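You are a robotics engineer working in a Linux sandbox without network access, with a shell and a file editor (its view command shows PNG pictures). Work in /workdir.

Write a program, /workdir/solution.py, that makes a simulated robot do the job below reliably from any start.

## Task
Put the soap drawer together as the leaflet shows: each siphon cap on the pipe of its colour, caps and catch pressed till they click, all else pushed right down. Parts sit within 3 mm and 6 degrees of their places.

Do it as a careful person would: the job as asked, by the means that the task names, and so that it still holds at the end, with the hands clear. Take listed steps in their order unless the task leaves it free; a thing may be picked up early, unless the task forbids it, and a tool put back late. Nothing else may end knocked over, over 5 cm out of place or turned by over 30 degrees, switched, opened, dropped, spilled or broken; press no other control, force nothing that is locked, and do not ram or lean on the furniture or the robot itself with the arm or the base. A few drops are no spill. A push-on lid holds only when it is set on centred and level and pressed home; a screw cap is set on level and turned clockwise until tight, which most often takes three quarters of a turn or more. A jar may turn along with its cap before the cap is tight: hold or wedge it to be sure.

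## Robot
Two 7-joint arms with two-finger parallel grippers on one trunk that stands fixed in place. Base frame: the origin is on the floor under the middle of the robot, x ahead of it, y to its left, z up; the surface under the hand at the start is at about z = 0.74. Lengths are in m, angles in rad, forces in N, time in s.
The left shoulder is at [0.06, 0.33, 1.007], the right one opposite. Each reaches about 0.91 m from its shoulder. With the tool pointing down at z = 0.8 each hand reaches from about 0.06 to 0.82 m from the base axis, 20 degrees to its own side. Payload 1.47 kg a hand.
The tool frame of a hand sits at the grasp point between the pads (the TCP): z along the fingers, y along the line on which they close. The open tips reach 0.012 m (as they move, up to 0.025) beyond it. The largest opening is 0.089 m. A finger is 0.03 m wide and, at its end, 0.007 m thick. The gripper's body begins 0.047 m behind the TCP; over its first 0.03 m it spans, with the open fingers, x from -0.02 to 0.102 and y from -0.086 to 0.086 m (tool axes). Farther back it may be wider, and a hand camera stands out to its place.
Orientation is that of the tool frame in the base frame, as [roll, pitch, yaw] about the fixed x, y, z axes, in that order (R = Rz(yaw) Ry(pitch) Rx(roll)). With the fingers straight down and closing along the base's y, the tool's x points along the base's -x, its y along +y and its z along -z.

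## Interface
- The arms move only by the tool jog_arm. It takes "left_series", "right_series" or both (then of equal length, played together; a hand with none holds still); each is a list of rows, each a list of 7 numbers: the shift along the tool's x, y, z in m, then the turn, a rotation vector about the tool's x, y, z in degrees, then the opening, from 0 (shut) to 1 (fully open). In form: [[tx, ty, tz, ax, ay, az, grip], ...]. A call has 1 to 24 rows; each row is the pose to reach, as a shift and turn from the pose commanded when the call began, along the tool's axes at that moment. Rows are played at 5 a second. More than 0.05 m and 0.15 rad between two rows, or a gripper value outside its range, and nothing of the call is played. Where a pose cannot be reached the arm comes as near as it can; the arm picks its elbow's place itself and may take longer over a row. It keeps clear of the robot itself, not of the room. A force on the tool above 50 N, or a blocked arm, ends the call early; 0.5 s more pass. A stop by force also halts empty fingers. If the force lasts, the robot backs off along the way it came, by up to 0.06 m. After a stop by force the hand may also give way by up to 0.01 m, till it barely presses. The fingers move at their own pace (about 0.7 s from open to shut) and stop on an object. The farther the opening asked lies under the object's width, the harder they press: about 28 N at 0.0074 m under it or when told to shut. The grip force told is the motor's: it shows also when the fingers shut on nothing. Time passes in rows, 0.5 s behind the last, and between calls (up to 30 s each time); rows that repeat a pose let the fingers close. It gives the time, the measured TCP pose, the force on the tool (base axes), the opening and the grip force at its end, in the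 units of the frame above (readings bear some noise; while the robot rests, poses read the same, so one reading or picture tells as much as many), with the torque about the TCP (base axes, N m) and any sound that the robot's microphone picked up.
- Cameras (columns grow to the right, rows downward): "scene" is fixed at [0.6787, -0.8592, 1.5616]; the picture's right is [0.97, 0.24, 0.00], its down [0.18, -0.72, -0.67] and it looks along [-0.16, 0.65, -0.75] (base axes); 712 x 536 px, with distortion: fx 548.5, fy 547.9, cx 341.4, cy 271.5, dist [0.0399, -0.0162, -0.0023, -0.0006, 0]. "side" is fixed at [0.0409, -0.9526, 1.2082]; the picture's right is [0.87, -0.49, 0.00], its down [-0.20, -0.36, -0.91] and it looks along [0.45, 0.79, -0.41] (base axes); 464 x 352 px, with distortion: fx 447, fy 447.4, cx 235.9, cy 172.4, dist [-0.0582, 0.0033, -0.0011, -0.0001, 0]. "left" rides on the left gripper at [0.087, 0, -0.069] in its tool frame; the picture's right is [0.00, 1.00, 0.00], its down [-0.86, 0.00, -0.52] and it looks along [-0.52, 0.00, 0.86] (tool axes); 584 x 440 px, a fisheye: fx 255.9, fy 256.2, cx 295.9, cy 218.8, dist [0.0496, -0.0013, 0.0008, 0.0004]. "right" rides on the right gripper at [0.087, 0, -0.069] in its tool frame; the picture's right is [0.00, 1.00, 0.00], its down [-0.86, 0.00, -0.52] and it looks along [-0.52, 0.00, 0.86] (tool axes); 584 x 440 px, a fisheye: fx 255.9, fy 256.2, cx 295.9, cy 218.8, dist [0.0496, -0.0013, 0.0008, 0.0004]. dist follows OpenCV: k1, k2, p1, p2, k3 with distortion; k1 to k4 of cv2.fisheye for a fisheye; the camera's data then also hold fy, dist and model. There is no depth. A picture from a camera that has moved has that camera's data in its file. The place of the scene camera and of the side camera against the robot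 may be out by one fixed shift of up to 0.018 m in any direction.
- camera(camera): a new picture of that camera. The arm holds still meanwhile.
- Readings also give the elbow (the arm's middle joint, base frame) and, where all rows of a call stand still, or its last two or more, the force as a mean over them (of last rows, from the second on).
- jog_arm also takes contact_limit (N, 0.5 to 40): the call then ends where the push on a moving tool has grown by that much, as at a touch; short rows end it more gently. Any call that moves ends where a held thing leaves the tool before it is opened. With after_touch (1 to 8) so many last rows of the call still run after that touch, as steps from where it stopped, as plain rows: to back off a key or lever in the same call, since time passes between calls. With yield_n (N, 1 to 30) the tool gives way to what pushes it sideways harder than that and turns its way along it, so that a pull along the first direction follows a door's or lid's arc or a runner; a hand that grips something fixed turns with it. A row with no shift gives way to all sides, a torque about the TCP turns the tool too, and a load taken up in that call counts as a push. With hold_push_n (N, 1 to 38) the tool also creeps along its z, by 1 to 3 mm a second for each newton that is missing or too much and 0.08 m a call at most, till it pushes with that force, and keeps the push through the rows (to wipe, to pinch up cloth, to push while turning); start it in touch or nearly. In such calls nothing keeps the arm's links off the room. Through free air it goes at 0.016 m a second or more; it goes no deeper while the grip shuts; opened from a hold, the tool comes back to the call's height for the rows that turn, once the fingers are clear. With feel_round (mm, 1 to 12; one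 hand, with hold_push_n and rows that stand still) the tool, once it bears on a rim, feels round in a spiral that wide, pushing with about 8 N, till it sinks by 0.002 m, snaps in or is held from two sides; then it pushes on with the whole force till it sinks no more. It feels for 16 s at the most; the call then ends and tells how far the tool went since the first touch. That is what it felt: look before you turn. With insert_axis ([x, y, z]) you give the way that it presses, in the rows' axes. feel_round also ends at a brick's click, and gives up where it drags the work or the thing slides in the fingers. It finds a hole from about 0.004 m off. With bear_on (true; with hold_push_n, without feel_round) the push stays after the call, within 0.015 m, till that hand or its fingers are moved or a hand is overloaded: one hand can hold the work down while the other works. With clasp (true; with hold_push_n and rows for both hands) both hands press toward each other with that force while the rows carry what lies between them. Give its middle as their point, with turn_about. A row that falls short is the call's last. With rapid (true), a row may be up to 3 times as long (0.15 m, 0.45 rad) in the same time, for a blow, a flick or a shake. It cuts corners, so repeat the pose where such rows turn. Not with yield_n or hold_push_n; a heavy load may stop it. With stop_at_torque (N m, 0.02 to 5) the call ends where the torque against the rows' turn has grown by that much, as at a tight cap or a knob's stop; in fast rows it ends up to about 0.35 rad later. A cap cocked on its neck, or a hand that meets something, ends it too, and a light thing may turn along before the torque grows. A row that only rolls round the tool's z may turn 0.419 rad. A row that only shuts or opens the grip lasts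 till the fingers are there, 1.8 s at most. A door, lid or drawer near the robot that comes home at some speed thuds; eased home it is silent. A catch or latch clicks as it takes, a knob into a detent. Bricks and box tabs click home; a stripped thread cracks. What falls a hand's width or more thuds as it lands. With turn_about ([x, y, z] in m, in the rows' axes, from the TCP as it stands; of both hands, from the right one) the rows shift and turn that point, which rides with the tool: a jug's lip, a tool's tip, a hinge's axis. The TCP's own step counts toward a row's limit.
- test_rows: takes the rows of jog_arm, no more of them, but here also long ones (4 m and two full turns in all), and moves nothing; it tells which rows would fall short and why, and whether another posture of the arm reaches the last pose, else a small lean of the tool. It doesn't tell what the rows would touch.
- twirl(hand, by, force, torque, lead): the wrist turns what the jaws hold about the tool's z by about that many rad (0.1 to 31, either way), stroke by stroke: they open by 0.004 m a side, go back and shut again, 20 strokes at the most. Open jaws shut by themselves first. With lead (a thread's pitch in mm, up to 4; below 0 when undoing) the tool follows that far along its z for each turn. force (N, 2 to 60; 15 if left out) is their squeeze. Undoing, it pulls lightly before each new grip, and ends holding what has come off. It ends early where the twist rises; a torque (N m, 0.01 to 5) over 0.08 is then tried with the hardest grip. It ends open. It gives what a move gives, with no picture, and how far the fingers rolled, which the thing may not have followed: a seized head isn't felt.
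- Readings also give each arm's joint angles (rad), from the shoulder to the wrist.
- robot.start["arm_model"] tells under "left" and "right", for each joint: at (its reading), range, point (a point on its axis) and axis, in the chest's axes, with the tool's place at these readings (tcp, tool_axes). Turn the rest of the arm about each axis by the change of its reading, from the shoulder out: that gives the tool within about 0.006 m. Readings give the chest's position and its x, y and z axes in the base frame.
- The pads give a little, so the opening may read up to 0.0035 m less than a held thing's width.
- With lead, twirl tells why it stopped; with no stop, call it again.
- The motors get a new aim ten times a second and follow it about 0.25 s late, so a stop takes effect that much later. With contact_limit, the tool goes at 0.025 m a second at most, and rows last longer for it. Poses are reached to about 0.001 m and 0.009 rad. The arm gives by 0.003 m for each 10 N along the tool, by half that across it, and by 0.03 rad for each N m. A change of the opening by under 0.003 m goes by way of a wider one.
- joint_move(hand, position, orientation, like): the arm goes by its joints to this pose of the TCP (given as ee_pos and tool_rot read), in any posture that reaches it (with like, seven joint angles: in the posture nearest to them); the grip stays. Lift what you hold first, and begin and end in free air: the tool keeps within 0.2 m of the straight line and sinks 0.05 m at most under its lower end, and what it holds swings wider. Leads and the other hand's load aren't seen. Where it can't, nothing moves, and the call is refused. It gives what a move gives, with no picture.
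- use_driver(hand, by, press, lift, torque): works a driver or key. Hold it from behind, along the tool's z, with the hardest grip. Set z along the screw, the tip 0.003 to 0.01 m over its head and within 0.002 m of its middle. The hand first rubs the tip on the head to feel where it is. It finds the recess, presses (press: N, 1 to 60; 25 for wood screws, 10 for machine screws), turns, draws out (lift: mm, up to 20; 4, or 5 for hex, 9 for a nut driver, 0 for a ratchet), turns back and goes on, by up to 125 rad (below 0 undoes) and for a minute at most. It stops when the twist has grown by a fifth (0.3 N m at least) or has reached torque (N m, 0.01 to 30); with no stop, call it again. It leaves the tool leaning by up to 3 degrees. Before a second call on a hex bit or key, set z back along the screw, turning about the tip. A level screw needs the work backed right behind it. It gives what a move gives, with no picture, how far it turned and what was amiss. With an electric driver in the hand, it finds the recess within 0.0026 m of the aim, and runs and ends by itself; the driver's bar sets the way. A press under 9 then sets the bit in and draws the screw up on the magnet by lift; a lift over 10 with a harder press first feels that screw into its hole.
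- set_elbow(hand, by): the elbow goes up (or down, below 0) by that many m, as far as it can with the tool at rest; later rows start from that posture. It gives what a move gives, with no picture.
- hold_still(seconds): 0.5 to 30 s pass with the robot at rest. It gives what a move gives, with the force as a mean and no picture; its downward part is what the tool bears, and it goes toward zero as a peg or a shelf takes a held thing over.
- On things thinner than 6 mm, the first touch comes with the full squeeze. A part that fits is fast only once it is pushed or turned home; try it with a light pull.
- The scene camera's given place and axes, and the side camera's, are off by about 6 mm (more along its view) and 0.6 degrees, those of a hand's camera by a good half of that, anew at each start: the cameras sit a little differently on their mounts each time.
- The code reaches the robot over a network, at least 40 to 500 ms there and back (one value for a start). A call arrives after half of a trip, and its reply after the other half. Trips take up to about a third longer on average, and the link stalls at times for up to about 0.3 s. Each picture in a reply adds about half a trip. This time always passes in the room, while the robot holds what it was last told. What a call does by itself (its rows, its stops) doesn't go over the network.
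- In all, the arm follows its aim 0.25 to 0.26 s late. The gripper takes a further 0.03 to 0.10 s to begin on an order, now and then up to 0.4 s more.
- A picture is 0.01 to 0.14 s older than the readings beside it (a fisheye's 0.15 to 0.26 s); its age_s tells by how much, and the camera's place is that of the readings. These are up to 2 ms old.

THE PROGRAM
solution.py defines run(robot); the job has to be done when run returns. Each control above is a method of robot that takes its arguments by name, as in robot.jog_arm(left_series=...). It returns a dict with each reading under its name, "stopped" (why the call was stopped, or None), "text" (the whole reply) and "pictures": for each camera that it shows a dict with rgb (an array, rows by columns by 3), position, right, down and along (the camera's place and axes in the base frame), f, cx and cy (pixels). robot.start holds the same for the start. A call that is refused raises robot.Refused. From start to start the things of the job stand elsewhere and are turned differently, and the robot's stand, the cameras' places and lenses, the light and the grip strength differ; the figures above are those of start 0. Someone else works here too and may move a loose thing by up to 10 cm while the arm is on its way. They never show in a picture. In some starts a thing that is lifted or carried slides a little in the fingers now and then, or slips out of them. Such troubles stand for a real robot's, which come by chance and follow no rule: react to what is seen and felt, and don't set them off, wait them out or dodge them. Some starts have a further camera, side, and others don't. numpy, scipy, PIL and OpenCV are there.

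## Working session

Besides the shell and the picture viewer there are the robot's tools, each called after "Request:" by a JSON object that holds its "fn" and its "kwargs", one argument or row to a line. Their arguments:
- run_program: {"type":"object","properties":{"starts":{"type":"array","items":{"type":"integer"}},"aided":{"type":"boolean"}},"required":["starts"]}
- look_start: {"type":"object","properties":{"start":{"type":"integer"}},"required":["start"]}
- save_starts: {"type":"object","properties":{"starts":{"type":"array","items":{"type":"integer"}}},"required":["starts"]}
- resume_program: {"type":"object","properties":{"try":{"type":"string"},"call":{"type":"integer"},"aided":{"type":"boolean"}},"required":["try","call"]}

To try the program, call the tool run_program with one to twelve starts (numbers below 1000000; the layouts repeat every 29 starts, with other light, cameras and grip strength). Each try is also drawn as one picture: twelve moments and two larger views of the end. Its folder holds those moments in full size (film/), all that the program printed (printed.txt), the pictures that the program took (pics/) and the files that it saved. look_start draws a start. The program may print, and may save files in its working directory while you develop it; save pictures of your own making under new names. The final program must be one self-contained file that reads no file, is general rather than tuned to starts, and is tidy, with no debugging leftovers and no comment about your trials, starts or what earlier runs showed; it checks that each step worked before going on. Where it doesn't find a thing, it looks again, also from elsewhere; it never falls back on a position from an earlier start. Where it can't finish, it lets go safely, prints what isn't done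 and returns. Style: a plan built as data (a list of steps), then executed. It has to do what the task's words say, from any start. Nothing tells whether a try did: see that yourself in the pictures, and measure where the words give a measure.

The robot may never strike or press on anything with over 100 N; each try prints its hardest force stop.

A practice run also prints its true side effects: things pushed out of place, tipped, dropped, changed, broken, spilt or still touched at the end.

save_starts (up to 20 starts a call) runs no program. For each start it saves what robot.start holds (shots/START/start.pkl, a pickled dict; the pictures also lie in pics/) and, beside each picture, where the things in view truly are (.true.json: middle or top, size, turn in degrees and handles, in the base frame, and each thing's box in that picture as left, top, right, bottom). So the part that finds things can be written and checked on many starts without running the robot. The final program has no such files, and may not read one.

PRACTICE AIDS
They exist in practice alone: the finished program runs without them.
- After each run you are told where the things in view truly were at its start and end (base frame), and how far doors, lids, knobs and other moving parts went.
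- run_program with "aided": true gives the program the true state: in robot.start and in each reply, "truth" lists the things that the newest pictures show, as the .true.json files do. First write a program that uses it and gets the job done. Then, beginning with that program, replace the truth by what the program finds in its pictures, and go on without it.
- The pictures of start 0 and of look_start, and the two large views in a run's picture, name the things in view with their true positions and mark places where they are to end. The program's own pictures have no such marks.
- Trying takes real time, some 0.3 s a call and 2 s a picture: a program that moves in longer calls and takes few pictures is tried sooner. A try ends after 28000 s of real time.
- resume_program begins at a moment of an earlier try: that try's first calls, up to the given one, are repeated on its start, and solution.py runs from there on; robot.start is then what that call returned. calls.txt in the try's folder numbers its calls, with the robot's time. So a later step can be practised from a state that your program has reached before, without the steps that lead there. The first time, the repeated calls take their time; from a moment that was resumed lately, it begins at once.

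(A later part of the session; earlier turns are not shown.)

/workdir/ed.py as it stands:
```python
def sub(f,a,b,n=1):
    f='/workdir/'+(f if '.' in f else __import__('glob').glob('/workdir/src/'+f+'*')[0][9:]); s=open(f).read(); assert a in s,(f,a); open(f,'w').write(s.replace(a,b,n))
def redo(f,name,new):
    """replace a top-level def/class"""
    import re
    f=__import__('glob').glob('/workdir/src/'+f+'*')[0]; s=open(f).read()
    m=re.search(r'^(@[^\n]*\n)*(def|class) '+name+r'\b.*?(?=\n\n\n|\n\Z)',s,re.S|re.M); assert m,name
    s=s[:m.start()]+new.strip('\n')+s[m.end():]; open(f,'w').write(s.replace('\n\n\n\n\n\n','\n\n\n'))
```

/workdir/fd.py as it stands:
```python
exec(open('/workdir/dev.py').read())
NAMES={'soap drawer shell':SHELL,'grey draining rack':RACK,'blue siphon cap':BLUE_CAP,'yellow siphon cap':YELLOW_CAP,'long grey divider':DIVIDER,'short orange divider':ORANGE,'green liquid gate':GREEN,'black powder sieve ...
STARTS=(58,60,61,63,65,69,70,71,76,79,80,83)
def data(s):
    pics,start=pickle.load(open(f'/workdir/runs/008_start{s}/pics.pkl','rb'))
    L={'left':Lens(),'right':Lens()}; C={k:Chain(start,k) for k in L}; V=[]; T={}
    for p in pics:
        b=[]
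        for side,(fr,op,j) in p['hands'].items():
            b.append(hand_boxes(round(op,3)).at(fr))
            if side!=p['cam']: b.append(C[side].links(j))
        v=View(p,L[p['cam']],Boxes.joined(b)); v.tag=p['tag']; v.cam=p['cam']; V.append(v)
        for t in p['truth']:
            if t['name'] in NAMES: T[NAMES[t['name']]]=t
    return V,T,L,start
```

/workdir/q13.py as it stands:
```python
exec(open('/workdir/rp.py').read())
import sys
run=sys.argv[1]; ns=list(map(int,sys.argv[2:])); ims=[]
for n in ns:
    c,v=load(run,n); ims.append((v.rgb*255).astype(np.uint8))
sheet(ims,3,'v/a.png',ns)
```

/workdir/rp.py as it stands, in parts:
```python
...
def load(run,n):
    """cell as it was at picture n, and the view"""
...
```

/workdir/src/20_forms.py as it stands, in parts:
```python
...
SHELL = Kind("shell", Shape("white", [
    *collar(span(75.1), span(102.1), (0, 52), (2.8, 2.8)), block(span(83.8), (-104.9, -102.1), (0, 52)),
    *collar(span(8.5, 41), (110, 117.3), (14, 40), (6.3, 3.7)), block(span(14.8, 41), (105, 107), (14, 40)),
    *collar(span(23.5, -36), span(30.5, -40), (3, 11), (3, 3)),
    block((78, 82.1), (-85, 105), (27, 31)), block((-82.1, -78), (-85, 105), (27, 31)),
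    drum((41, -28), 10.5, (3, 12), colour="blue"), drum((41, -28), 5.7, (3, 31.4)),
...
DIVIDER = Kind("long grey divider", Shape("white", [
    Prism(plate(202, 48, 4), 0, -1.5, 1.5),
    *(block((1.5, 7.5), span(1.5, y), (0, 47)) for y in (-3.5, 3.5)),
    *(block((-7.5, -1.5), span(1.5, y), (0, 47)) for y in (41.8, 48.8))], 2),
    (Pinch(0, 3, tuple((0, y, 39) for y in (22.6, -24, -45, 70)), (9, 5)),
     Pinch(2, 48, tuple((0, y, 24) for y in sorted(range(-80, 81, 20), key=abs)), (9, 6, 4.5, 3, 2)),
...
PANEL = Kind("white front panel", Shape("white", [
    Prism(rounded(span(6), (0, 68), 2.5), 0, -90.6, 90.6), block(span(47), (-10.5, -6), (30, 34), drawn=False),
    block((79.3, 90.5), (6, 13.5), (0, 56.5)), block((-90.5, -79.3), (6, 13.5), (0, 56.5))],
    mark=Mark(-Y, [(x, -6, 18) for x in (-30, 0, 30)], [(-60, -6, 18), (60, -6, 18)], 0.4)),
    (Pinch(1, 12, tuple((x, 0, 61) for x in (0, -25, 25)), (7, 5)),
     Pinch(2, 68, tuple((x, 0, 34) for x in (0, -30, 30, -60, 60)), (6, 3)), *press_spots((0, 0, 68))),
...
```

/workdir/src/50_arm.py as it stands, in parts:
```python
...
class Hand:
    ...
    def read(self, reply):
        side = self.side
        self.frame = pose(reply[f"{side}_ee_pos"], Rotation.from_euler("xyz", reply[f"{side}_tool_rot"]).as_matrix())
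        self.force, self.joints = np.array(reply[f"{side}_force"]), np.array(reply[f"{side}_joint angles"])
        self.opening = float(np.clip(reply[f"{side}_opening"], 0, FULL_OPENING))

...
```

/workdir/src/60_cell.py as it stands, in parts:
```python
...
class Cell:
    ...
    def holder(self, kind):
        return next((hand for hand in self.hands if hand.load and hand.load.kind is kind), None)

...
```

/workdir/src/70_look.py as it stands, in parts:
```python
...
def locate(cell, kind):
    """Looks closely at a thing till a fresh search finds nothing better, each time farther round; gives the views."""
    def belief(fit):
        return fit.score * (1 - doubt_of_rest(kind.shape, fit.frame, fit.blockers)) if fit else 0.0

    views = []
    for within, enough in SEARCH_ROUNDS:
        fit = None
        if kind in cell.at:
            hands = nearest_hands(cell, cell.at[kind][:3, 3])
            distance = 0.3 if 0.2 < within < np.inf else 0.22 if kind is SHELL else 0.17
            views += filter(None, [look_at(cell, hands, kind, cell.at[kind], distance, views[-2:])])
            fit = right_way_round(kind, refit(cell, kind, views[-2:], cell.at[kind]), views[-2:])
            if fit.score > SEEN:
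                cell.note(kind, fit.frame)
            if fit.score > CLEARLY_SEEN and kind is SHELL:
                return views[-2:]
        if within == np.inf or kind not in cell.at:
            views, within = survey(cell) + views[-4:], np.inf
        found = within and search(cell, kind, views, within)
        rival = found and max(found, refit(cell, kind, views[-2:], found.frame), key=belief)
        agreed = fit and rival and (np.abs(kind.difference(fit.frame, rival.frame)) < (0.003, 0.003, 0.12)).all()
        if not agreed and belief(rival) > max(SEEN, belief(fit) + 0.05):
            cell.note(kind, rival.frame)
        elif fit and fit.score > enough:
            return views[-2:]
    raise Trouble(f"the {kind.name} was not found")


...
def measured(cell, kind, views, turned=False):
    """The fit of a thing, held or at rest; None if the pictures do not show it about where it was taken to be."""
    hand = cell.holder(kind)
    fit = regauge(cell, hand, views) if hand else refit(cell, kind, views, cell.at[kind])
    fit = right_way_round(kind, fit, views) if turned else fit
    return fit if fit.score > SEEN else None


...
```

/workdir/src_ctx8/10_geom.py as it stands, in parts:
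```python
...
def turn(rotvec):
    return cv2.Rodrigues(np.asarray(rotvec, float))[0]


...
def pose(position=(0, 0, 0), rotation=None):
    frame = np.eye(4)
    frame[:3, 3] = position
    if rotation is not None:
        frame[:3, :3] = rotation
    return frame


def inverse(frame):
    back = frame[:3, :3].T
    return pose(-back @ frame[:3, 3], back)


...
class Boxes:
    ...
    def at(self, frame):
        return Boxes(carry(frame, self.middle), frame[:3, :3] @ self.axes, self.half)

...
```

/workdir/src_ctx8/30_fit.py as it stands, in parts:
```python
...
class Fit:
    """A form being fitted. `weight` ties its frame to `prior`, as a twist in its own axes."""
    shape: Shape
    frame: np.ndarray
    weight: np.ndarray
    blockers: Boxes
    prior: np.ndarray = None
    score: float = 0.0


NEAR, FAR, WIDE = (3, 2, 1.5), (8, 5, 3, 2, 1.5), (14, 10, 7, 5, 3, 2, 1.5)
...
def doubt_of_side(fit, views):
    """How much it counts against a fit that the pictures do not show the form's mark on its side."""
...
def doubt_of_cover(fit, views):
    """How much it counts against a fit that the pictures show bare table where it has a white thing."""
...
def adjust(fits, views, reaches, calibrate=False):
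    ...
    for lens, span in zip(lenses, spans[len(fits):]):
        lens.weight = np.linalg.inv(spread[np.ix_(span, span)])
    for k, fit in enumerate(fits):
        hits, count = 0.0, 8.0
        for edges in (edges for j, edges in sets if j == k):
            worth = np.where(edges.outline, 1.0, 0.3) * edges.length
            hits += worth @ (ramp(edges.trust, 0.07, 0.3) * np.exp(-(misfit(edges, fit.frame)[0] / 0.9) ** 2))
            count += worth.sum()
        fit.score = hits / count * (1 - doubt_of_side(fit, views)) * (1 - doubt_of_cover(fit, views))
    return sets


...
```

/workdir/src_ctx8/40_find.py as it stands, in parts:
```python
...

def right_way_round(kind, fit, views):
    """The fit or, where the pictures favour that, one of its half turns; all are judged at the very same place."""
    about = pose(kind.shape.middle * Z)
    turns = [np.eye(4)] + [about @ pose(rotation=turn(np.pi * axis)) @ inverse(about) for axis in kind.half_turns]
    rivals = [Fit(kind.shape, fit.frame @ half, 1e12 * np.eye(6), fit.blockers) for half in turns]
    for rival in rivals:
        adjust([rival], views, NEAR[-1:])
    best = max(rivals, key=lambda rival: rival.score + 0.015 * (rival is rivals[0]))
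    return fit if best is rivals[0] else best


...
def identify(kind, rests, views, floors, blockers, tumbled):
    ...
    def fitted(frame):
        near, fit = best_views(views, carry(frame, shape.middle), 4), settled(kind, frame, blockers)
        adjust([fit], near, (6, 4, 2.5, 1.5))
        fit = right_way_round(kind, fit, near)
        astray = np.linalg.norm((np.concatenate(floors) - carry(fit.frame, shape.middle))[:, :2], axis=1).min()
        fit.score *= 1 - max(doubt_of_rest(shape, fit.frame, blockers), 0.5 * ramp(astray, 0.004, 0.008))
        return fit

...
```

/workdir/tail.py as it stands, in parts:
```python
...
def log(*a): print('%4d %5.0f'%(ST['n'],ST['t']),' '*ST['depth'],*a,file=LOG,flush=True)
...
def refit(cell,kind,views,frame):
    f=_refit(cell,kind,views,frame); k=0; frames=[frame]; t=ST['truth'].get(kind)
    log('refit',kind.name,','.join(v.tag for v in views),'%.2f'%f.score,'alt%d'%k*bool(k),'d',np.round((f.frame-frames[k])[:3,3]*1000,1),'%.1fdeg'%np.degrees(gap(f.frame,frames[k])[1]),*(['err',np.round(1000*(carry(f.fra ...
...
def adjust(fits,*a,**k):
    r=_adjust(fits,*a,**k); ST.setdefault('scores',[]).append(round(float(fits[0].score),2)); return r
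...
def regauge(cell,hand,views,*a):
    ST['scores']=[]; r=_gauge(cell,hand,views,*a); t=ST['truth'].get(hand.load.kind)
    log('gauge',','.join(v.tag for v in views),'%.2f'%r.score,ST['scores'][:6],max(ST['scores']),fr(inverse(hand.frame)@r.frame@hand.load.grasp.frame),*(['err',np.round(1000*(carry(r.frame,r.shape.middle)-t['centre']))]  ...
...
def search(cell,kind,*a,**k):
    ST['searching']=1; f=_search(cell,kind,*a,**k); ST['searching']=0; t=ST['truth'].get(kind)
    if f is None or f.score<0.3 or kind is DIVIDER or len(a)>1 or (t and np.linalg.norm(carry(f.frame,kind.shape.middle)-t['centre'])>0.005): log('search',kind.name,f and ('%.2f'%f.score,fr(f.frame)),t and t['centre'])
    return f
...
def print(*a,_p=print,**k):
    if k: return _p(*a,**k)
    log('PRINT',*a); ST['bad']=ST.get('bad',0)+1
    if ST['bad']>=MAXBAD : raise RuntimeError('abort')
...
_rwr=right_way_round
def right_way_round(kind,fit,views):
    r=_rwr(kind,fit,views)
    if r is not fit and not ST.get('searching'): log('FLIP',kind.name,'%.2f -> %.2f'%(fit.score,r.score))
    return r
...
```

```bash
cd /workdir; cat > q14.py <<'E'
exec(open('/workdir/rp.py').read())
import sys,re
def variants(kind,F,views,bl):
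    about=pose(kind.shape.middle*Z); out=[]
    for ax in (None,X,Y,Z):
        half=np.eye(4) if ax is None else about@pose(rotation=turn(np.pi*ax))@inverse(about)
        f=Fit(kind.shape,F@half,1e12*np.eye(6),bl); adjust([f],views,NEAR[-1:]); out.append(round(f.score,3))
    return out
run='023_start203'
for ns,last in (((123,124),125),((125,),126),((126,127,129),130),((130,),131),((131,132),133)):
    views=[load(run,n)[1] for n in ns]; c,_=load(run,ns[-1]); h=c.holder(PANEL)
    f=regauge(c,h,views) if h else refit(c,PANEL,views,c.at[PANEL])
    print(ns,round(f.score,2),variants(PANEL,f.frame,views,f.blockers))
for d in sorted(glob.glob('runs/019_*')):
    run=d.split('/')[1]
    for l in open(d+'/log.txt'):
        pass
    lines=open(d+'/log.txt').read().split('DONE red catch')
    if len(lines)<2: continue
    seen=set()
    for l in lines[1].split('\n'):
        m=re.search(r'(refit white front panel|gauge) ((?:[lr]\d+,?)+)',l)
        if m and m.group(2) not in seen:
            seen.add(m.group(2)); ns=[int(x[1:]) for x in m.group(2).split(',')]
            views=[load(run,n)[1] for n in ns]; c,_=load(run,max(ns)); h=c.holder(PANEL)
            f=regauge(c,h,views) if h else refit(c,PANEL,views,c.at[PANEL])
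            s=variants(PANEL,f.frame,views,f.blockers)
            print(run,m.group(2),'held' if h else '',s,'%.3f'%(s[0]-max(s[1:3])))
E
python q14.py
```

```text
(123, 124) 0.46 [np.float64(0.271), np.float64(0.15), np.float64(0.309), np.float64(0.141)]
(125,) 0.5 [np.float64(0.237), np.float64(0.143), np.float64(0.237), np.float64(0.142)]
(126, 127, 129) 0.19 [np.float64(0.238), np.float64(0.128), np.float64(0.286), np.float64(0.214)]
(130,) 0.5 [np.float64(0.481), np.float64(0.374), np.float64(0.503), np.float64(0.39)]
(131, 132) 0.71 [np.float64(0.401), np.float64(0.272), np.float64(0.426), np.float64(0.286)]
019_start175 r89  [np.float64(0.316), np.float64(0.153), np.float64(0.318), np.float64(0.163)] -0.002
019_start175 l90  [np.float64(0.7), np.float64(0.558), np.float64(0.665), np.float64(0.578)] 0.035
019_start175 l90,r89  [np.float64(0.458), np.float64(0.225), np.float64(0.445), np.float64(0.244)] 0.013
019_start175 l91,r92 held [np.float64(0.569), np.float64(0.295), np.float64(0.504), np.float64(0.308)] 0.065
019_start175 l93,l94,l95  [np.float64(0.449), np.float64(0.342), np.float64(0.252), np.float64(0.203)] 0.107
019_start178 r91  [np.float64(0.55), np.float64(0.265), np.float64(0.492), np.float64(0.29)] 0.058
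019_start178 r92  [np.float64(0.591), np.float64(0.462), np.float64(0.545), np.float64(0.46)] 0.046
019_start178 r92,r91  [np.float64(0.446), np.float64(0.21), np.float64(0.403), np.float64(0.22)] 0.043
019_start178 r93,l94 held [np.float64(0.517), np.float64(0.234), np.float64(0.478), np.float64(0.237)] 0.039
019_start178 r95,r96,r97  [np.float64(0.29), np.float64(0.118), np.float64(0.259), np.float64(0.082)] 0.031
019_start183 r84  [np.float64(0.893), np.float64(0.564), np.float64(0.483), np.float64(0.353)] 0.329
019_start183 l85  [np.float64(0.654), np.float64(0.544), np.float64(0.616), np.float64(0.576)] 0.038
019_start183 l85,r84  [np.float64(0.434), np.float64(0.266), np.float64(0.244), np.float64(0.171)] 0.168
019_start183 l86,r87 held [np.float64(0.451), np.float64(0.228), np.float64(0.389), np.float64(0.242)] 0.062
019_start183 l88,l89,l90  [np.float64(0.351), np.float64(0.181), np.float64(0.192), np.float64(0.113)] 0.159
019_start184 r81  [np.float64(0.866), np.float64(0.539), np.float64(0.475), np.float64(0.335)] 0.327
019_start184 r82  [np.float64(0.73), np.float64(0.655), np.float64(0.711), np.float64(0.648)] 0.019
019_start184 r82,r81  [np.float64(0.582), np.float64(0.416), np.float64(0.33), np.float64(0.253)] 0.166
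019_start184 r83,l84 held [np.float64(0.338), np.float64(0.206), np.float64(0.193), np.float64(0.121)] 0.132
019_start184 l85,l86,l87  [np.float64(0.18), np.float64(0.062), np.float64(0.103), np.float64(0.049)] 0.077
019_start187 r79  [np.float64(0.482), np.float64(0.273), np.float64(0.429), np.float64(0.263)] 0.053
019_start187 r80  [np.float64(0.614), np.float64(0.482), np.float64(0.554), np.float64(0.483)] 0.060
019_start187 r80,r79  [np.float64(0.518), np.float64(0.29), np.float64(0.462), np.float64(0.271)] 0.056
019_start187 r81,l82 held [np.float64(0.469), np.float64(0.188), np.float64(0.421), np.float64(0.199)] 0.048
019_start187 r83,r84,r85  [np.float64(0.811), np.float64(0.545), np.float64(0.438), np.float64(0.343)] 0.266
019_start188 r81  [np.float64(0.551), np.float64(0.29), np.float64(0.484), np.float64(0.319)] 0.067
019_start188 r82  [np.float64(0.587), np.float64(0.441), np.float64(0.532), np.float64(0.448)] 0.055
019_start188 r82,r81  [np.float64(0.455), np.float64(0.202), np.float64(0.379), np.float64(0.213)] 0.076
019_start188 r83,l84 held [np.float64(0.63), np.float64(0.273), np.float64(0.569), np.float64(0.276)] 0.061
019_start188 l85,l86,l87  [np.float64(0.668), np.float64(0.482), np.float64(0.374), np.float64(0.291)] 0.186
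019_start197 r84  [np.float64(0.181), np.float64(0.023), np.float64(0.166), np.float64(0.021)] 0.015
019_start197 l85  [np.float64(0.698), np.float64(0.572), np.float64(0.675), np.float64(0.603)] 0.023
019_start197 l85,r84  [np.float64(0.149), np.float64(0.069), np.float64(0.14), np.float64(0.073)] 0.009
019_start197 l86,r87 held [np.float64(0.432), np.float64(0.221), np.float64(0.408), np.float64(0.217)] 0.024
019_start197 l88,l89,l90  [np.float64(0.226), np.float64(0.056), np.float64(0.122), np.float64(0.039)] 0.104
019_start198 r79  [np.float64(0.314), np.float64(0.244), np.float64(0.295), np.float64(0.161)] 0.019
019_start198 l80  [np.float64(0.807), np.float64(0.622), np.float64(0.738), np.float64(0.647)] 0.069
019_start198 l80,r79  [np.float64(0.368), np.float64(0.304), np.float64(0.341), np.float64(0.191)] 0.027
019_start198 l81,r82 held [np.float64(0.322), np.float64(0.292), np.float64(0.302), np.float64(0.18)] 0.020
019_start198 r83,r84,r85  [np.float64(0.692), np.float64(0.446), np.float64(0.381), np.float64(0.273)] 0.246
019_start200 r84  [np.float64(0.194), np.float64(0.029), np.float64(0.186), np.float64(0.027)] 0.008
019_start200 r85  [np.float64(0.628), np.float64(0.535), np.float64(0.607), np.float64(0.526)] 0.021
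019_start200 r85,r84  [np.float64(0.378), np.float64(0.145), np.float64(0.365), np.float64(0.156)] 0.013
019_start200 r86,l87 held [np.float64(0.402), np.float64(0.18), np.float64(0.327), np.float64(0.184)] 0.075
019_start200 r88,r89,r90  [np.float64(0.314), np.float64(0.226), np.float64(0.165), np.float64(0.249)] 0.088
```

```bash
cd /workdir; cp -r src src_ctx9; python - <<'E'
from ed import *
sub('30','''    prior: np.ndarray = None
    score: float = 0.0
''','''    prior: np.ndarray = None
    score: float = 0.0
    views: list = None
''')
sub('30','''        fit.score = hits / count * (1 - doubt_of_side(fit, views)) * (1 - doubt_of_cover(fit, views))
    return sets
''','''        fit.score = hits / count * (1 - doubt_of_side(fit, views)) * (1 - doubt_of_cover(fit, views))
        fit.views = views
''')
sub('40','def right_way_round(kind, fit, views):','def right_way_round(kind, fit):')
sub('40','adjust([rival], views, NEAR[-1:])','adjust([rival], fit.views, NEAR[-1:])')
sub('40','fit = right_way_round(kind, fit, near)','fit = right_way_round(kind, fit)')
sub('70','right_way_round(kind, refit(cell, kind, views[-2:], cell.at[kind]), views[-2:])','right_way_round(kind, refit(cell, kind, views[-2:], cell.at[kind]))')
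sub('70','right_way_round(kind, fit, views) if turned','right_way_round(kind, fit) if turned')
sub('tail.py','def right_way_round(kind,fit,views):\n    r=_rwr(kind,fit,views)','def right_way_round(kind,fit):\n    r=_rwr(kind,fit)')
sub('q14.py','variants(PANEL,f.frame,views,f.blockers)','variants(PANEL,f.frame,f.views,f.blockers)',2)
sub('q14.py','round(f.score,3))','float(round(f.score,3)))')
E
grep -n "= adjust(\|right_way_round" src/*.py *.py | grep -v solution; head -20 fd.py; python q14.py
```

```text
src/40_find.py:196:def right_way_round(kind, fit):
src/40_find.py:223:        fit = right_way_round(kind, fit)
src/70_look.py:143:            fit = right_way_round(kind, refit(cell, kind, views[-2:], cell.at[kind]))
src/70_look.py:181:    fit = right_way_round(kind, fit) if turned else fit
e3.py:18:            fit = right_way_round(kind, refit(cell, kind, views[-2:], cell.at[kind]), views[-2:])
e3.py:50:    fit = right_way_round(kind, fit, views) if turned else fit
e3.py:65:sub('40','''def identify(''','''def right_way_round(kind, fit, views):
e3.py:85:        fit = right_way_round(kind, fit, near)
q3.py:5:  _rw=right_way_round
q3.py:6:  def right_way_round(k,f,v):
q3.py:8:  t=time.time(); f=search(c,DIVIDER,V,leanings_of(DIVIDER)); print(len(R),time.time()-t); right_way_round=_rw
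tail.py:102:_rwr=right_way_round
tail.py:103:def right_way_round(kind,fit):
exec(open('/workdir/dev.py').read())
NAMES={'soap drawer shell':SHELL,'grey draining rack':RACK,'blue siphon cap':BLUE_CAP,'yellow siphon cap':YELLOW_CAP,'long grey divider':DIVIDER,'short orange divider':ORANGE,'green liquid gate':GREEN,'black powder sieve':SIEVE,'purple gel cup':CUP,'teal softener cover':COVER,'red release catch':CATCH,'white front panel':PANEL}
STARTS=(58,60,61,63,65,69,70,71,76,79,80,83)
def data(s):
    pics,start=pickle.load(open(f'/workdir/runs/008_start{s}/pics.pkl','rb'))
    L={'left':Lens(),'right':Lens()}; C={k:Chain(start,k) for k in L}; V=[]; T={}
    for p in pics:
        b=[]
        for side,(fr,op,j) in p['hands'].items():
            b.append(hand_boxes(round(op,3)).at(fr))
            if side!=p['cam']: b.append(C[side].links(j))
        v=View(p,L[p['cam']],Boxes.joined(b)); v.tag=p['tag']; v.cam=p['cam']; V.append(v)
        for t in p['truth']:
            if t['name'] in NAMES: T[NAMES[t['name']]]=t
    return V,T,L,start
(123, 124) 0.46 [0.458, 0.284, 0.515, 0.265]
(125,) 0.5 [0.503, 0.341, 0.526, 0.34]
(126, 127, 129) 0.19 [0.2, 0.141, 0.345, 0.243]
(130,) 0.5 [0.494, 0.384, 0.513, 0.401]
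(131, 132) 0.71 [0.708, 0.401, 0.739, 0.422]
019_start175 r89  [0.484, 0.257, 0.478, 0.281] 0.006
019_start175 l90  [0.753, 0.612, 0.726, 0.638] 0.027
019_start175 l90,r89  [0.614, 0.305, 0.588, 0.329] 0.026
019_start175 l91,r92 held [0.707, 0.346, 0.612, 0.365] 0.095
019_start175 l93,l94,l95  [0.754, 0.571, 0.479, 0.354] 0.183
019_start178 r91  [0.661, 0.322, 0.585, 0.357] 0.076
019_start178 r92  [0.593, 0.464, 0.549, 0.463] 0.044
019_start178 r92,r91  [0.646, 0.315, 0.586, 0.334] 0.060
019_start178 r93,l94 held [0.666, 0.284, 0.602, 0.288] 0.064
019_start178 r95,r96,r97  [0.798, 0.522, 0.72, 0.331] 0.078
019_start183 r84  [0.921, 0.587, 0.498, 0.363] 0.334
019_start183 l85  [0.692, 0.569, 0.651, 0.608] 0.041
019_start183 l85,r84  [0.816, 0.59, 0.454, 0.372] 0.226
019_start183 l86,r87 held [0.526, 0.257, 0.45, 0.277] 0.076
019_start183 l88,l89,l90  [0.751, 0.503, 0.414, 0.33] 0.248
019_start184 r81  [0.903, 0.568, 0.495, 0.354] 0.335
019_start184 r82  [0.733, 0.662, 0.712, 0.65] 0.021
019_start184 r82,r81  [0.86, 0.616, 0.484, 0.376] 0.244
019_start184 r83,l84 held [0.74, 0.501, 0.676, 0.3] 0.064
019_start184 l85,l86,l87  [0.82, 0.549, 0.448, 0.347] 0.271
019_start187 r79  [0.623, 0.366, 0.553, 0.354] 0.070
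019_start187 r80  [0.623, 0.481, 0.563, 0.488] 0.060
019_start187 r80,r79  [0.635, 0.357, 0.572, 0.331] 0.063
019_start187 r81,l82 held [0.559, 0.228, 0.487, 0.233] 0.072
019_start187 r83,r84,r85  [0.864, 0.573, 0.467, 0.363] 0.291
019_start188 r81  [0.657, 0.352, 0.586, 0.387] 0.071
019_start188 r82  [0.594, 0.443, 0.531, 0.45] 0.063
019_start188 r82,r81  [0.642, 0.322, 0.574, 0.34] 0.068
019_start188 r83,l84 held [0.691, 0.291, 0.617, 0.299] 0.074
019_start188 l85,l86,l87  [0.823, 0.562, 0.459, 0.347] 0.261
019_start197 r84  [0.434, 0.176, 0.434, 0.193] 0.000
019_start197 l85  [0.716, 0.59, 0.696, 0.623] 0.020
019_start197 l85,r84  [0.571, 0.264, 0.563, 0.289] 0.008
019_start197 l86,r87 held [0.731, 0.333, 0.672, 0.339] 0.059
019_start197 l88,l89,l90  [0.877, 0.562, 0.473, 0.365] 0.315
019_start198 r79  [0.524, 0.451, 0.496, 0.299] 0.028
019_start198 l80  [0.841, 0.659, 0.779, 0.685] 0.062
019_start198 l80,r79  [0.673, 0.549, 0.624, 0.357] 0.049
019_start198 l81,r82 held [0.735, 0.333, 0.686, 0.334] 0.049
019_start198 r83,r84,r85  [0.774, 0.492, 0.416, 0.304] 0.282
019_start200 r84  [0.378, 0.136, 0.376, 0.149] 0.002
019_start200 r85  [0.651, 0.553, 0.631, 0.549] 0.020
019_start200 r85,r84  [0.499, 0.219, 0.483, 0.231] 0.016
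019_start200 r86,l87 held [0.591, 0.278, 0.491, 0.297] 0.100
019_start200 r88,r89,r90  [0.4, 0.481, 0.369, 0.508] -0.081
```

```bash
cd /workdir; cat > q15.py <<'E'
import glob,re,collections
seat={'blue cap':12,'yellow cap':12,'long grey divider':4,'orange divider':4,'green gate':4,'black sieve':4,'purple cup':4.5,'teal cover':40,'red catch':24,'white front panel':.5}
R=collections.defaultdict(list)
for d in sorted(glob.glob('runs/01[1249]_*')+glob.glob('runs/023_*')):
    kind=None
    try: L=open(d+'/log.txt').read().split('\n')
    except: continue
    for l in L:
        m=re.search(r' insert (.*?) \[',l)
        if m: kind=m.group(1); z=None
        m=re.search(r'push 1.0 .* z(-?[\d.]+)',l)
        if m and kind: z=float(m.group(1))
        m=re.search(r'clicked (\w+)',l)
        if m and kind and z is not None:
            h=z-seat[kind]; R[kind].append(h)
            if abs(h)>2.5: print(d,l[:11],kind,round(h,1),m.group(1))
            kind=None
for k,v in R.items(): print(k,len(v),min(v),sorted(v)[len(v)//2],sorted(v)[-3:])
E
python q15.py
```

```text
runs/011_start109  598   879  white front panel 25.5 False
runs/012_start119  283   572  orange divider 21.9 False
runs/012_start119  323   649  orange divider 22.7 False
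runs/012_start119  364   730  orange divider 23.0 False
runs/012_start119  402   802  orange divider 22.7 False
runs/012_start119  444   888  orange divider 22.5 False
runs/012_start119  483   965  orange divider 22.8 False
runs/012_start119  522  1044  orange divider 22.8 False
runs/012_start119  559  1116  orange divider 23.8 False
runs/012_start119  654  1302  green gate 25.0 False
runs/012_start119  724  1438  green gate 22.1 False
runs/012_start119  819  1625  green gate 21.2 False
runs/012_start119  885  1756  green gate 20.9 False
runs/012_start119  976  1935  green gate 20.9 False
runs/012_start119 1048  2071  green gate 21.2 False
runs/012_start123  628  1020  red catch 3.1 True
runs/012_start134   89   159  blue cap -2.7 True
runs/014_start152  163   296  yellow cap -2.9 True
runs/014_start157  609   938  teal cover 2.6 False
runs/014_start157  678  1038  teal cover 2.6 False
runs/014_start157  745  1137  teal cover 3.0 False
runs/014_start157  845  1283  teal cover 3.4 False
runs/014_start157  907  1374  teal cover 4.1 False
runs/014_start157  971  1468  teal cover 3.6 False
runs/014_start166   94   198  blue cap -4.2 True
runs/014_start173  500   721  black sieve 5.6 False
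runs/014_start173  735  1076  teal cover 4.3 False
runs/014_start173  810  1191  teal cover 3.8 False
runs/014_start173  866  1281  red catch 4.3 True
runs/023_start203  709  1218  white front panel 38.8 False
runs/023_start208  150   271  yellow cap -3.6 True
runs/023_start208  819  1501  red catch 2.6 True
runs/023_start209  319   595  orange divider 5.8 False
runs/023_start222  801  1318  white front panel 8.0 False
runs/023_start222  883  1440  white front panel 7.0 False
runs/023_start222  938  1525  white front panel 7.4 False
runs/023_start222 1000  1615  white front panel 7.2 False
runs/023_start222 1061  1707  white front panel 6.4 False
runs/023_start222 1119  1797  white front panel 6.8 False
runs/023_start222 1175  1886  white front panel 6.8 False
runs/023_start222 1231  1970  white front panel 7.7 False
runs/023_start222 1286  2056  white front panel 7.3 False
runs/023_start222 1347  2144  white front panel 7.9 False
blue cap 43 -4.2 -0.9000000000000004 [0.1999999999999993, 0.3000000000000007, 0.40000000000000036]
yellow cap 43 -3.5999999999999996 -0.5 [0.5, 0.6999999999999993, 0.9000000000000004]
long grey divider 39 -2.3 0.09999999999999964 [0.7999999999999998, 0.7999999999999998, 1.0999999999999996]
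orange divider 46 -1.4 0.2999999999999998 [22.8, 23.0, 23.8]
green gate 45 -2.3 0.09999999999999964 [21.2, 22.1, 25.0]
black sieve 37 -0.8999999999999999 0.20000000000000018 [0.9000000000000004, 1.0, 5.6]
purple cup 33 -1.4 -0.09999999999999964 [0.9000000000000004, 1.0, 1.7000000000000002]
teal cover 41 -1.1000000000000014 0.10000000000000142 [3.799999999999997, 4.100000000000001, 4.299999999999997]
red catch 31 -1.1000000000000014 1.1999999999999993 [2.6000000000000014, 3.1000000000000014, 4.300000000000001]
white front panel 40 0.19999999999999996 1.5 [8.0, 25.5, 38.8]
```

```bash
cd /workdir; awk '$1>=225 && $1<=580' runs/023_start219/log.txt | grep -v "refit shell\|locate shell\|regroup" | cut -c1-170 | head -120
```

```text
 225   386    refit long grey divider l48 0.60  d [ 0.1 -1.4 -1.6] 1.3deg err [1. 1. 0.]
 230   394    refit long grey divider l48,l49 0.58  d [-2.5  0.9 -1.5] 0.9deg err [-1.  2. -1.]
 230   394    search long grey divider ('0.47', '[539.7 225.  757.1] r[ 74.1  79.  -62.2]') [0.54, 0.2, 0.752]
 230   394    refit long grey divider l48,l49 0.58  d [-1.9  0.4 -1.3] 1.4deg err [-1.  2. -1.]
 230   394   seize long grey divider [l w48 o64 t16 c0.79] True
 233   408    refit long grey divider l50 0.71  d [ 1.8 -1.6  0.3] 0.2deg err [ 1.  0. -1.]
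 233   408    refit long grey divider l50,l48,l49 0.61  d [ 1.2 -0.7  0.4] 0.2deg err [ 0.  1. -1.]
 236   413    feel 5.0 True left [-0.3 -0.6 -0.5] F [ 0.3  0.1 -0.4]
 239   416    opening 0.0 -> 48.0 F [ 0.6  0.4 -0.6]
 240   418   hand_over left [r w3 o19 t45 c0.00]
 243   418    INJECTED DROP long grey divider tool [490.  66. 916.]
 244   423    TROUBLE the long grey divider slipped out of the fingers
 244   423   PRINT long grey divider: the long grey divider slipped out of the fingers
 247   428   locate long grey divider
 250   431    refit long grey divider l52 0.07  d [-0.6  4.3  0.9] 1.0deg err [-24.  33.  -3.]
 253   437    refit long grey divider l52,l53 0.04  d [0.1 3.6 0.4] 3.6deg err [-24.  32.  -4.]
 253   437    search long grey divider ('0.33', '[647.2  65.5 799.8] r[ 20.6  14.9 -96.1]') [0.53, 0.024, 0.774]
 253   437    refit long grey divider l52,l53 0.34  d [-1.2  0.2 -0.1] 0.1deg err [114.  33.  48.]
 257   476    refit long grey divider l53,l54 0.22  d [-22.5   6.5  -3.9] 5.1deg err [92. 38. 43.]
 257   476    search long grey divider ('0.25', '[846.2 167.1 741.2] r[ -0.4 -42.8   0.6]') [0.53, 0.024, 0.774]
 257   476    refit long grey divider l53,l54 0.36  d [-0.1 -0.3  0.1] 0.1deg err [300. 143. -15.]
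 260   509    refit long grey divider l54,l55 0.12  d [ 0.3 -0.1 -0.3] 0.1deg err [92. 38. 43.]
 260   509    FLIP long grey divider 0.12 -> 0.15
 260   509    search long grey divider ('0.21', '[557.9 -13.7 797.7] r[ 75.6  66.2 -75.8]') [0.53, 0.024, 0.774]
 260   509    refit long grey divider l54,l55 0.39  d [ 0.  -6.2 -1.8] 1.9deg err [ 25. -68.  21.]
 263   542    refit long grey divider l55,r56 0.33  d [0.4 0.2 1.5] 0.7deg err [ 25. -67.  23.]
 263   542    survey
 293   569    search long grey divider ('0.32', '[846.  157.8 741.2] r[  0.7 -19.1   1.9]') [0.53, 0.024, 0.774]
 293   569    refit long grey divider l55,r56 0.41  d [ 5.9 -8.3  0.1] 0.3deg err [314. 125. -10.]
 296   604    refit long grey divider r56,l65 0.31  d [-4.5  0.1 -0.4] 4.0deg err [311. 125. -10.]
 296   604    search long grey divider ('0.26', '[830.8 167.7 783.6] r[-176.7   -3.3  -31.3]') [0.53, 0.024, 0.774]
 296   604    refit long grey divider r56,l65 0.31  d [ 4.7 -5.8  4. ] 10.6deg err [310. 138. -10.]
 296   604   slide long grey divider [l w10 o26 t57 c3.07]
 296   604    seize long grey divider [l w10 o26 t57 c3.07]
 300   641     refit long grey divider l66 0.34  d [-3.6 -0.   1. ] 3.7deg err [309. 126.  -9.]
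 300   641     refit long grey divider l66 0.34  d [-3.6 -0.   1. ] 3.7deg err [309. 126.  -9.]
 304   646     feel 5.0 True left [-0.7  0.  -0.7] F [0.2 0.3 0.5]
 306   648     opening 0.0 -> 0.1 F [ 0.   0.9 -0.1]
 307   650     opening 26.0 -> 25.9 F [ 0.1  1.1 -0.3]
 308   652     TROUBLE the fingers did not get hold of the long grey divider
 308   652    TROUBLE the fingers did not get hold of the long grey divider
 308   652   PRINT long grey divider: the fingers did not get hold of the long grey divider
 312   659   locate long grey divider
 315   664    refit long grey divider l68 0.28  d [-1.6  2.3 -0.7] 1.5deg err [307. 128.  -9.]
 319   674    refit long grey divider l68,l69 0.28  d [ 0.9 -0.1 -0.2] 0.1deg err [308. 128. -10.]
 319   674    search long grey divider ('0.28', '[830.1 150.8 784.1] r[ -1.7 160.1  -0.4]') [0.53, 0.024, 0.774]
 319   674    refit long grey divider l68,l69 0.29  d [6.2 0.3 3.5] 10.4deg err [310. 127. -10.]
 322   699    refit long grey divider l69,l70 0.35  d [ 3.3  0.2 -1.5] 4.8deg err [313. 128. -11.]
 322   699    search long grey divider ('0.32', '[624.  317.2 755.5] r[-10.6  89.1  -3.1]') [0.53, 0.024, 0.774]
 322   699    refit long grey divider l69,l70 0.45  d [-0.3  2.4  0.3] 1.1deg err [118. 298. -18.]
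 322   699   PRINT long grey divider: no hand can get hold of the long grey divider
 325   732   locate long grey divider
 328   736    refit long grey divider l72 0.25  d [-0.7  2.4  0.5] 8.1deg err [316. 130. -10.]
 332   748    refit long grey divider l72,l73 0.27  d [-0.7  0.1  0. ] 0.0deg err [315. 130. -10.]
 332   748    search long grey divider ('0.25', '[815.7 106.6 770.4] r[ 21.9 -46.7  11.6]') [0.53, 0.024, 0.774]
 332   748    refit long grey divider l72,l73 0.35  d [ 0.4 -1.  -0.3] 0.1deg err [270.  72.  11.]
 335   771    refit long grey divider l73,l74 0.33  d [-1.5  0.   0. ] 0.0deg err [314. 130. -10.]
 335   771    search long grey divider ('0.39', '[621.3  70.2 807.5] r[15.4 89.4 -6.3]') [0.53, 0.024, 0.774]
 335   771    refit long grey divider l73,l74 0.62  d [1.5 9.4 1.2] 0.4deg err [116.  50.  34.]
 338   805    refit long grey divider l74,l75 0.08  d [-6.4 -5.1  0.2] 8.7deg err [110.  49.  35.]
 338   805    search long grey divider ('0.30', '[605.7 -19.4 818.9] r[ 76.3 -86.9  53.6]') [0.53, 0.024, 0.774]
 338   805    refit long grey divider l74,l75 0.27  d [1.4 0.1 0.3] 2.3deg err [ 73. -66.  37.]
 343   843    refit long grey divider l75,r76 0.13  d [ 0.3 -0.3 -0.2] 0.2deg err [ 73. -66.  37.]
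 343   843    FLIP long grey divider 0.13 -> 0.15
 343   843    survey
 371   871    search long grey divider ('0.26', '[362.8 374.8 743.3] r[ 0.8 21.2 -0. ]') [0.53, 0.024, 0.774]
 371   871    refit long grey divider l75,r76 0.00  d [0. 0. 0.] 0.0deg err [-159.  351.   -8.]
 374   905    refit long grey divider r76,l85 0.08  d [-8.8 -7.8  0.1] 9.1deg err [-167.  343.   -8.]
 374   905    search long grey divider ('0.20', '[466.4 275.1 796. ] r[158.8   5.9 -65.3]') [0.53, 0.024, 0.774]
 374   905    refit long grey divider r76,l85 0.11  d [-19.6  -7.5  -1.6] 5.0deg err [-100.  242.    3.]
 377   940    refit long grey divider l85,l86 0.10  d [ 0.7  3.8 -0. ] 11.5deg err [-162.  355.   -7.]
 377   940    search long grey divider ('0.16', '[430.2 275.6 750.2] r[-2.  45.7  5.5]') [0.53, 0.024, 0.774]
 377   940    refit long grey divider l85,l86 0.24  d [-3.5  2.6 -3.8] 0.6deg err [-86. 256. -11.]
 380   974    refit long grey divider l86,l87 0.10  d [7.6 2.2 5.3] 8.0deg err [-154.  353.   -2.]
 380   974    search long grey divider ('0.14', '[464.9 275.7 782.4] r[   7.  -133.2    3.3]') [0.53, 0.024, 0.774]
 380   974    refit long grey divider l86,l87 0.20  d [-3.2 -1.2 -2.6] 1.5deg err [-85. 248. -11.]
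 380   974    TROUBLE the long grey divider was not found
 380   974   PRINT long grey divider: the long grey divider was not found
 383  1008   locate long grey divider
 386  1013    refit long grey divider l89 0.05  d [-5.7 -8.2  0. ] 8.7deg err [-164.  343.   -8.]
 390  1023    refit long grey divider l89,l90 0.07  d [ -5.4 -17.7  -1.5] 11.7deg err [-163.  334.  -10.]
 390  1023    search long grey divider ('0.21', '[513.8 371.7 795.4] r[-125.6  109.    17.1]') [0.53, 0.024, 0.774]
 390  1023    refit long grey divider l89,l90 0.23  d [ 0.7  0.7 -0.1] 1.0deg err [-16. 355.  -2.]
 393  1053    refit long grey divider l90,l91 0.15  d [-8.3  3.8 -5.3] 20.6deg err [-160.  356.  -18.]
 393  1053    search long grey divider ('0.30', '[481.8 675.2 741. ] r[ 42.  36. -88.]') [0.53, 0.024, 0.774]
 393  1053    refit long grey divider l90,l91 0.25  d [-7.7  5.1  0.4] 4.2deg err [-57. 638. -17.]
 396  1088    refit long grey divider l91,l92 0.12  d [-4.1  3.5 -3.3] 21.1deg err [-156.  356.  -16.]
 396  1088    search long grey divider ('0.14', '[422.4 306.3 745.5] r[-124.7   -6.5 -123.7]') [0.53, 0.024, 0.774]
 396  1088    refit long grey divider l91,l92 0.18  d [ 0.2 -0.   0. ] 0.1deg err [-84. 285. -29.]
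 400  1127    refit long grey divider l92,l93 0.04  d [ -2.1 -11.6  -2.4] 12.3deg err [-160.  339.  -11.]
 400  1127    survey
 428  1153    search long grey divider ('0.33', '[845.9 136.4 744.5] r[  28.5    0.5 -175.7]') [0.53, 0.024, 0.774]
 428  1153    refit long grey divider l92,l93 0.37  d [-3.9 11.7  0. ] 11.2deg err [305. 121.  -7.]
 431  1189    refit long grey divider l93,l102 0.32  d [-5.  -7.1  1.6] 9.4deg err [300. 116.  -5.]
 431  1189    search long grey divider ('0.31', '[851.7   3.3 743. ] r[  29.    -0.5 -175.7]') [0.53, 0.024, 0.774]
 431  1189    refit long grey divider l93,l102 0.33  d [ 1.7  0.3 -0.5] 0.9deg err [315. -21.  -9.]
 431  1189   PRINT long grey divider: no hand can get hold of the long grey divider
 434  1221   locate long grey divider
 437  1224    refit long grey divider l104 0.32  d [ 2.8  1.5 -1.8] 4.3deg err [303. 116.  -7.]
 441  1236    refit long grey divider l104,l105 0.29  d [ 0.5  0.3 -0.3] 3.3deg err [304. 118.  -7.]
 441  1236    FLIP long grey divider 0.29 -> 0.28
 441  1236    search long grey divider ('0.30', '[839.8 146.7 744.2] r[  36.9   -0.4 -175. ]') [0.53, 0.024, 0.774]
 441  1236    refit long grey divider l104,l105 0.30  d [-0.2 -0.1  0.1] 0.1deg err [300. 123.  -8.]
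 444  1257    refit long grey divider l105,l106 0.34  d [13.9 -2.9 -7.9] 4.8deg err [316. 119. -15.]
 444  1257    search long grey divider ('0.30', '[647.  -48.  800.9] r[-118.8   11.6  120.8]') [0.53, 0.024, 0.774]
 444  1257    refit long grey divider l105,l106 0.32  d [0.2 1.3 0.2] 0.2deg err [ 94. -66.  28.]
 449  1296    refit long grey divider l106,r107 0.15  d [ 7.  10.5  0.4] 6.2deg err [100. -59.  27.]
 449  1296    FLIP long grey divider 0.15 -> 0.17
 449  1296    search long grey divider ('0.46', '[485.3 -62.7 800.1] r[-21.8  14.4  82.9]') [0.53, 0.024, 0.774]
 449  1296    refit long grey divider l106,r107 0.48  d [ 4.  -0.5  0. ] 0.0deg err [-42. -78.  48.]
 452  1324    refit long grey divider r107,r108 0.16  d [ 0.3 -0.   0.3] 0.1deg err [-42. -78.  48.]
 452  1324    survey
 481  1352    search long grey divider ('0.27', '[363.2 468.2 743.5] r[-0.5 20.2 -0.1]') [0.53, 0.024, 0.774]
 481  1352    refit long grey divider r107,r108 0.00  d [0. 0. 0.] 0.0deg err [-159.  444.   -8.]
 484  1387    refit long grey divider r108,l117 0.01  d [4.6 0.1 0.2] 2.9deg err [-154.  444.   -8.]
 484  1387    search long grey divider ('0.10', '[363.  468.1 743.5] r[-0.6 20.3 -0. ]') [0.53, 0.024, 0.774]
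 484  1387    refit long grey divider r108,l117 0.01  d [4.1 0.1 0.2] 2.6deg err [-155.  444.   -8.]
 487  1422    refit long grey divider l117,l118 0.10  d [4.8 3.8 2.6] 10.5deg err [-158.  448.   -4.]
 487  1422    search long grey divider ('0.08', '[362.3 459.6 741.9] r[-0.2 19.6 -0. ]') [0.53, 0.024, 0.774]
 487  1422    refit long grey divider l117,l118 0.10  d [ 5.8 11.8  4.1] 9.9deg err [-158.  447.   -4.]
```

```bash
cd /workdir; python q13.py 023_start219 51 52 53 54 55 56; python - <<'E'
exec(open('/workdir/rp.py').read())
c,v=load('023_start219',53); print(c.truth[DIVIDER]); print(c.at[SHELL])
E
```

```text
{'name': 'long grey divider', 'centre': [0.53, 0.024, 0.774], 'size': [0.015, 0.202, 0.048], 'yaw': 120.0, 'tilt': 93, 'foot_top_z': [0.738, 0.811]}
[[-0.126  0.992  0.     0.56 ]
 [-0.992 -0.126 -0.     0.002]
 [-0.    -0.     1.     0.74 ]
 [ 0.     0.     0.     1.   ]]
```

View /workdir/v/a.png

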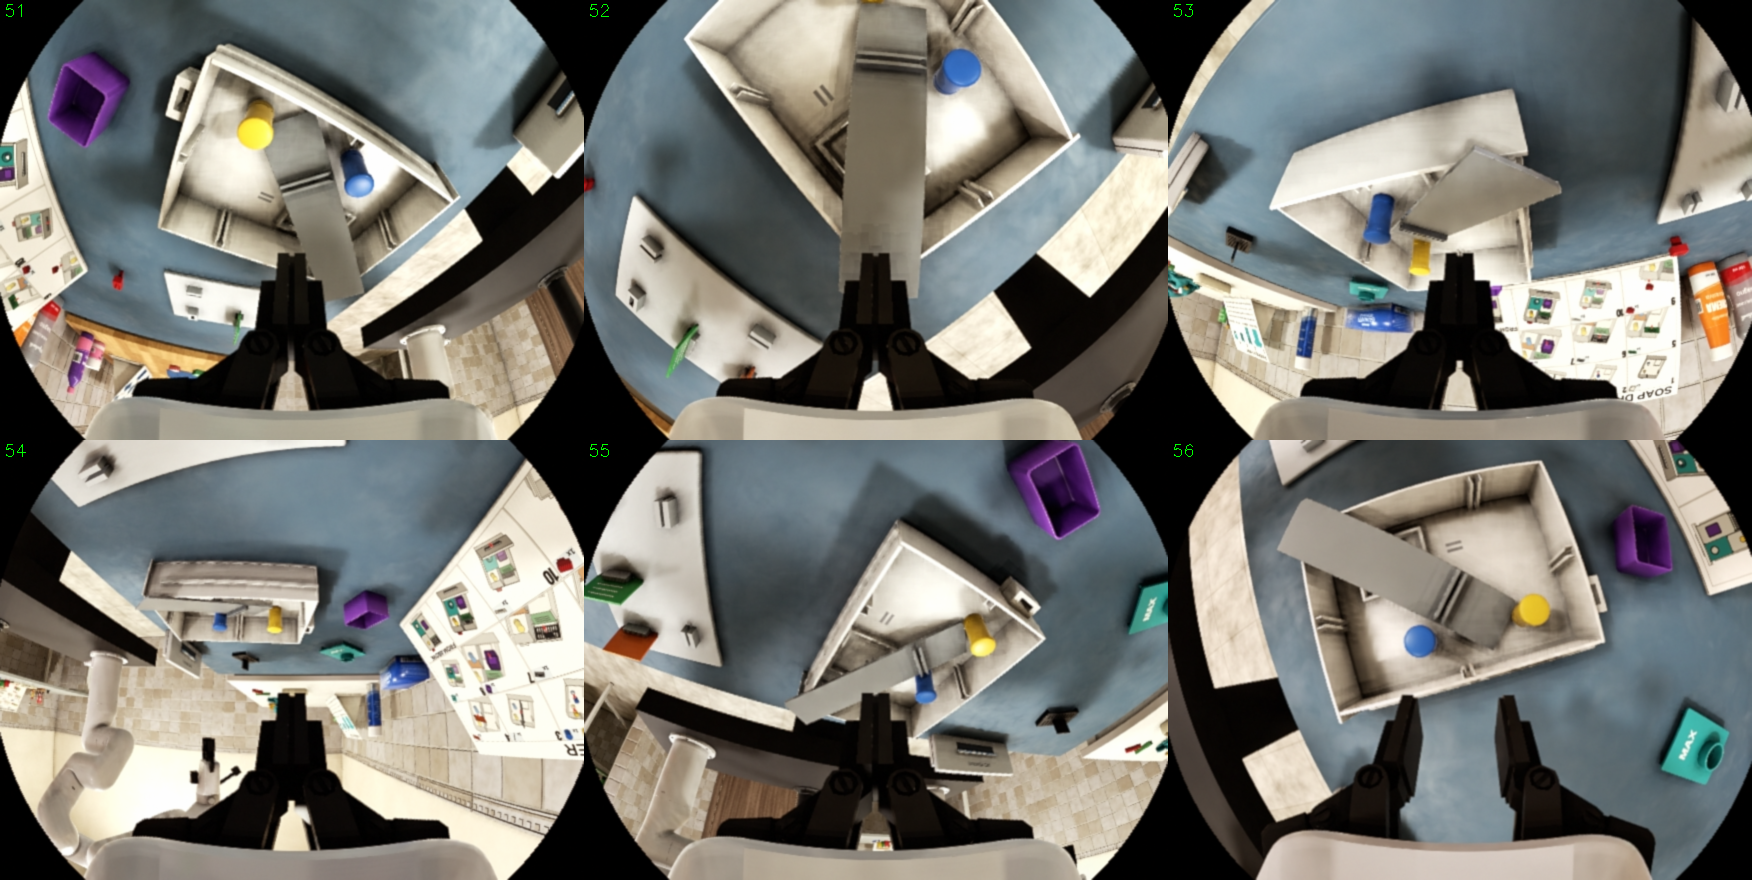

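```bash
cd /workdir; for d in runs/01[0-9]_* runs/023_*; do [ -f $d/log.txt ] && awk -v d=$(basename $d) '/INJECTED/{inj=$1} /^ *[0-9]+ +[0-9]+ +(insert|seize|hand_over|put_down|slide|feel|gauge|opening)/{last=$0} /PRINT.*slipped/{ if ($1-inj>2) print d, $1, substr($0,18,40), "| last:", substr(last,13,60)}' $d/log.txt; done | sed 's/  */ /g'
```

```text
011_start95 238 T orange divider: the orange divider sli | last: insert orange divider [l w3 o10 t0 c0.29]
012_start127 304 T green gate: the green gate slipped out | last: insert green gate [l w3 o17 t0 c0.12]
012_start127 380 T black sieve: the black sieve slipped o | last: insert black sieve [r w5 o12 t0 c0.06]
012_start127 497 T purple cup: the purple cup slipped out | last: feel 5.0 False left [ 1.6 1.7 10.6] F [-0.4 0.4 1.8] z2
014_start157 376 T orange divider: the orange divider sli | last: opening 0.0 -> 2.6 F [ 0.3 -0.7 0.1]
014_start166 532 T red catch: the red catch slipped out o | last: insert red catch [r w28 o42 t36 c0.79]
019_start177 277 T orange divider: the orange divider sli | last: insert orange divider [l w3 o10 t24 c0.53]
019_start177 489 T purple cup: the purple cup slipped out | last: insert purple cup [l w60 o74 t0 c0.00]
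019_start178 294 T green gate: the green gate slipped out | last: insert green gate [r w3 o17 t0 c0.00]
019_start188 315 T black sieve: the black sieve slipped o | last: opening 0.0 -> 3.6 F [-0.1 -0.7 -0.7]
019_start198 316 T purple cup: the purple cup slipped out | last: insert purple cup [r w60 o74 t0 c0.00]
019_start200 213 T orange divider: the orange divider sli | last: opening 0.0 -> 2.7 F [ 0. -0.1 0.6]
023_start208 330 T orange divider: the orange divider sli | last: hand_over left [r w3 o19 t45 c0.00]
023_start208 382 T orange divider: the orange divider sli | last: hand_over left [r w3 o19 t45 c0.00]
023_start208 612 T purple cup: the purple cup slipped out | last: insert purple cup [r w46 o50 t24 c1.30]
023_start219 589 T orange divider: the orange divider sli | last: insert orange divider [l w3 o10 t12 c0.15]
023_start219 965 T purple cup: the purple cup slipped out | last: put_down [l w60 o74 t2 c0.00]
023_start221 341 T green gate: the green gate slipped out | last: opening 0.0 -> 2.9 F [0.9 0.2 0.6]
023_start221 404 T green gate: the green gate slipped out | last: opening 0.0 -> 2.5 F [-0.8 -0.2 0.4]
023_start221 476 T black sieve: the black sieve slipped o | last: insert black sieve [r w30 o44 t12 c0.13]
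023_start221 521 T black sieve: the black sieve slipped o | last: gauge r93,l94 0.23 [0.15, 0.19, 0.23, 0.27, 0.16, 0.22] 0.
```

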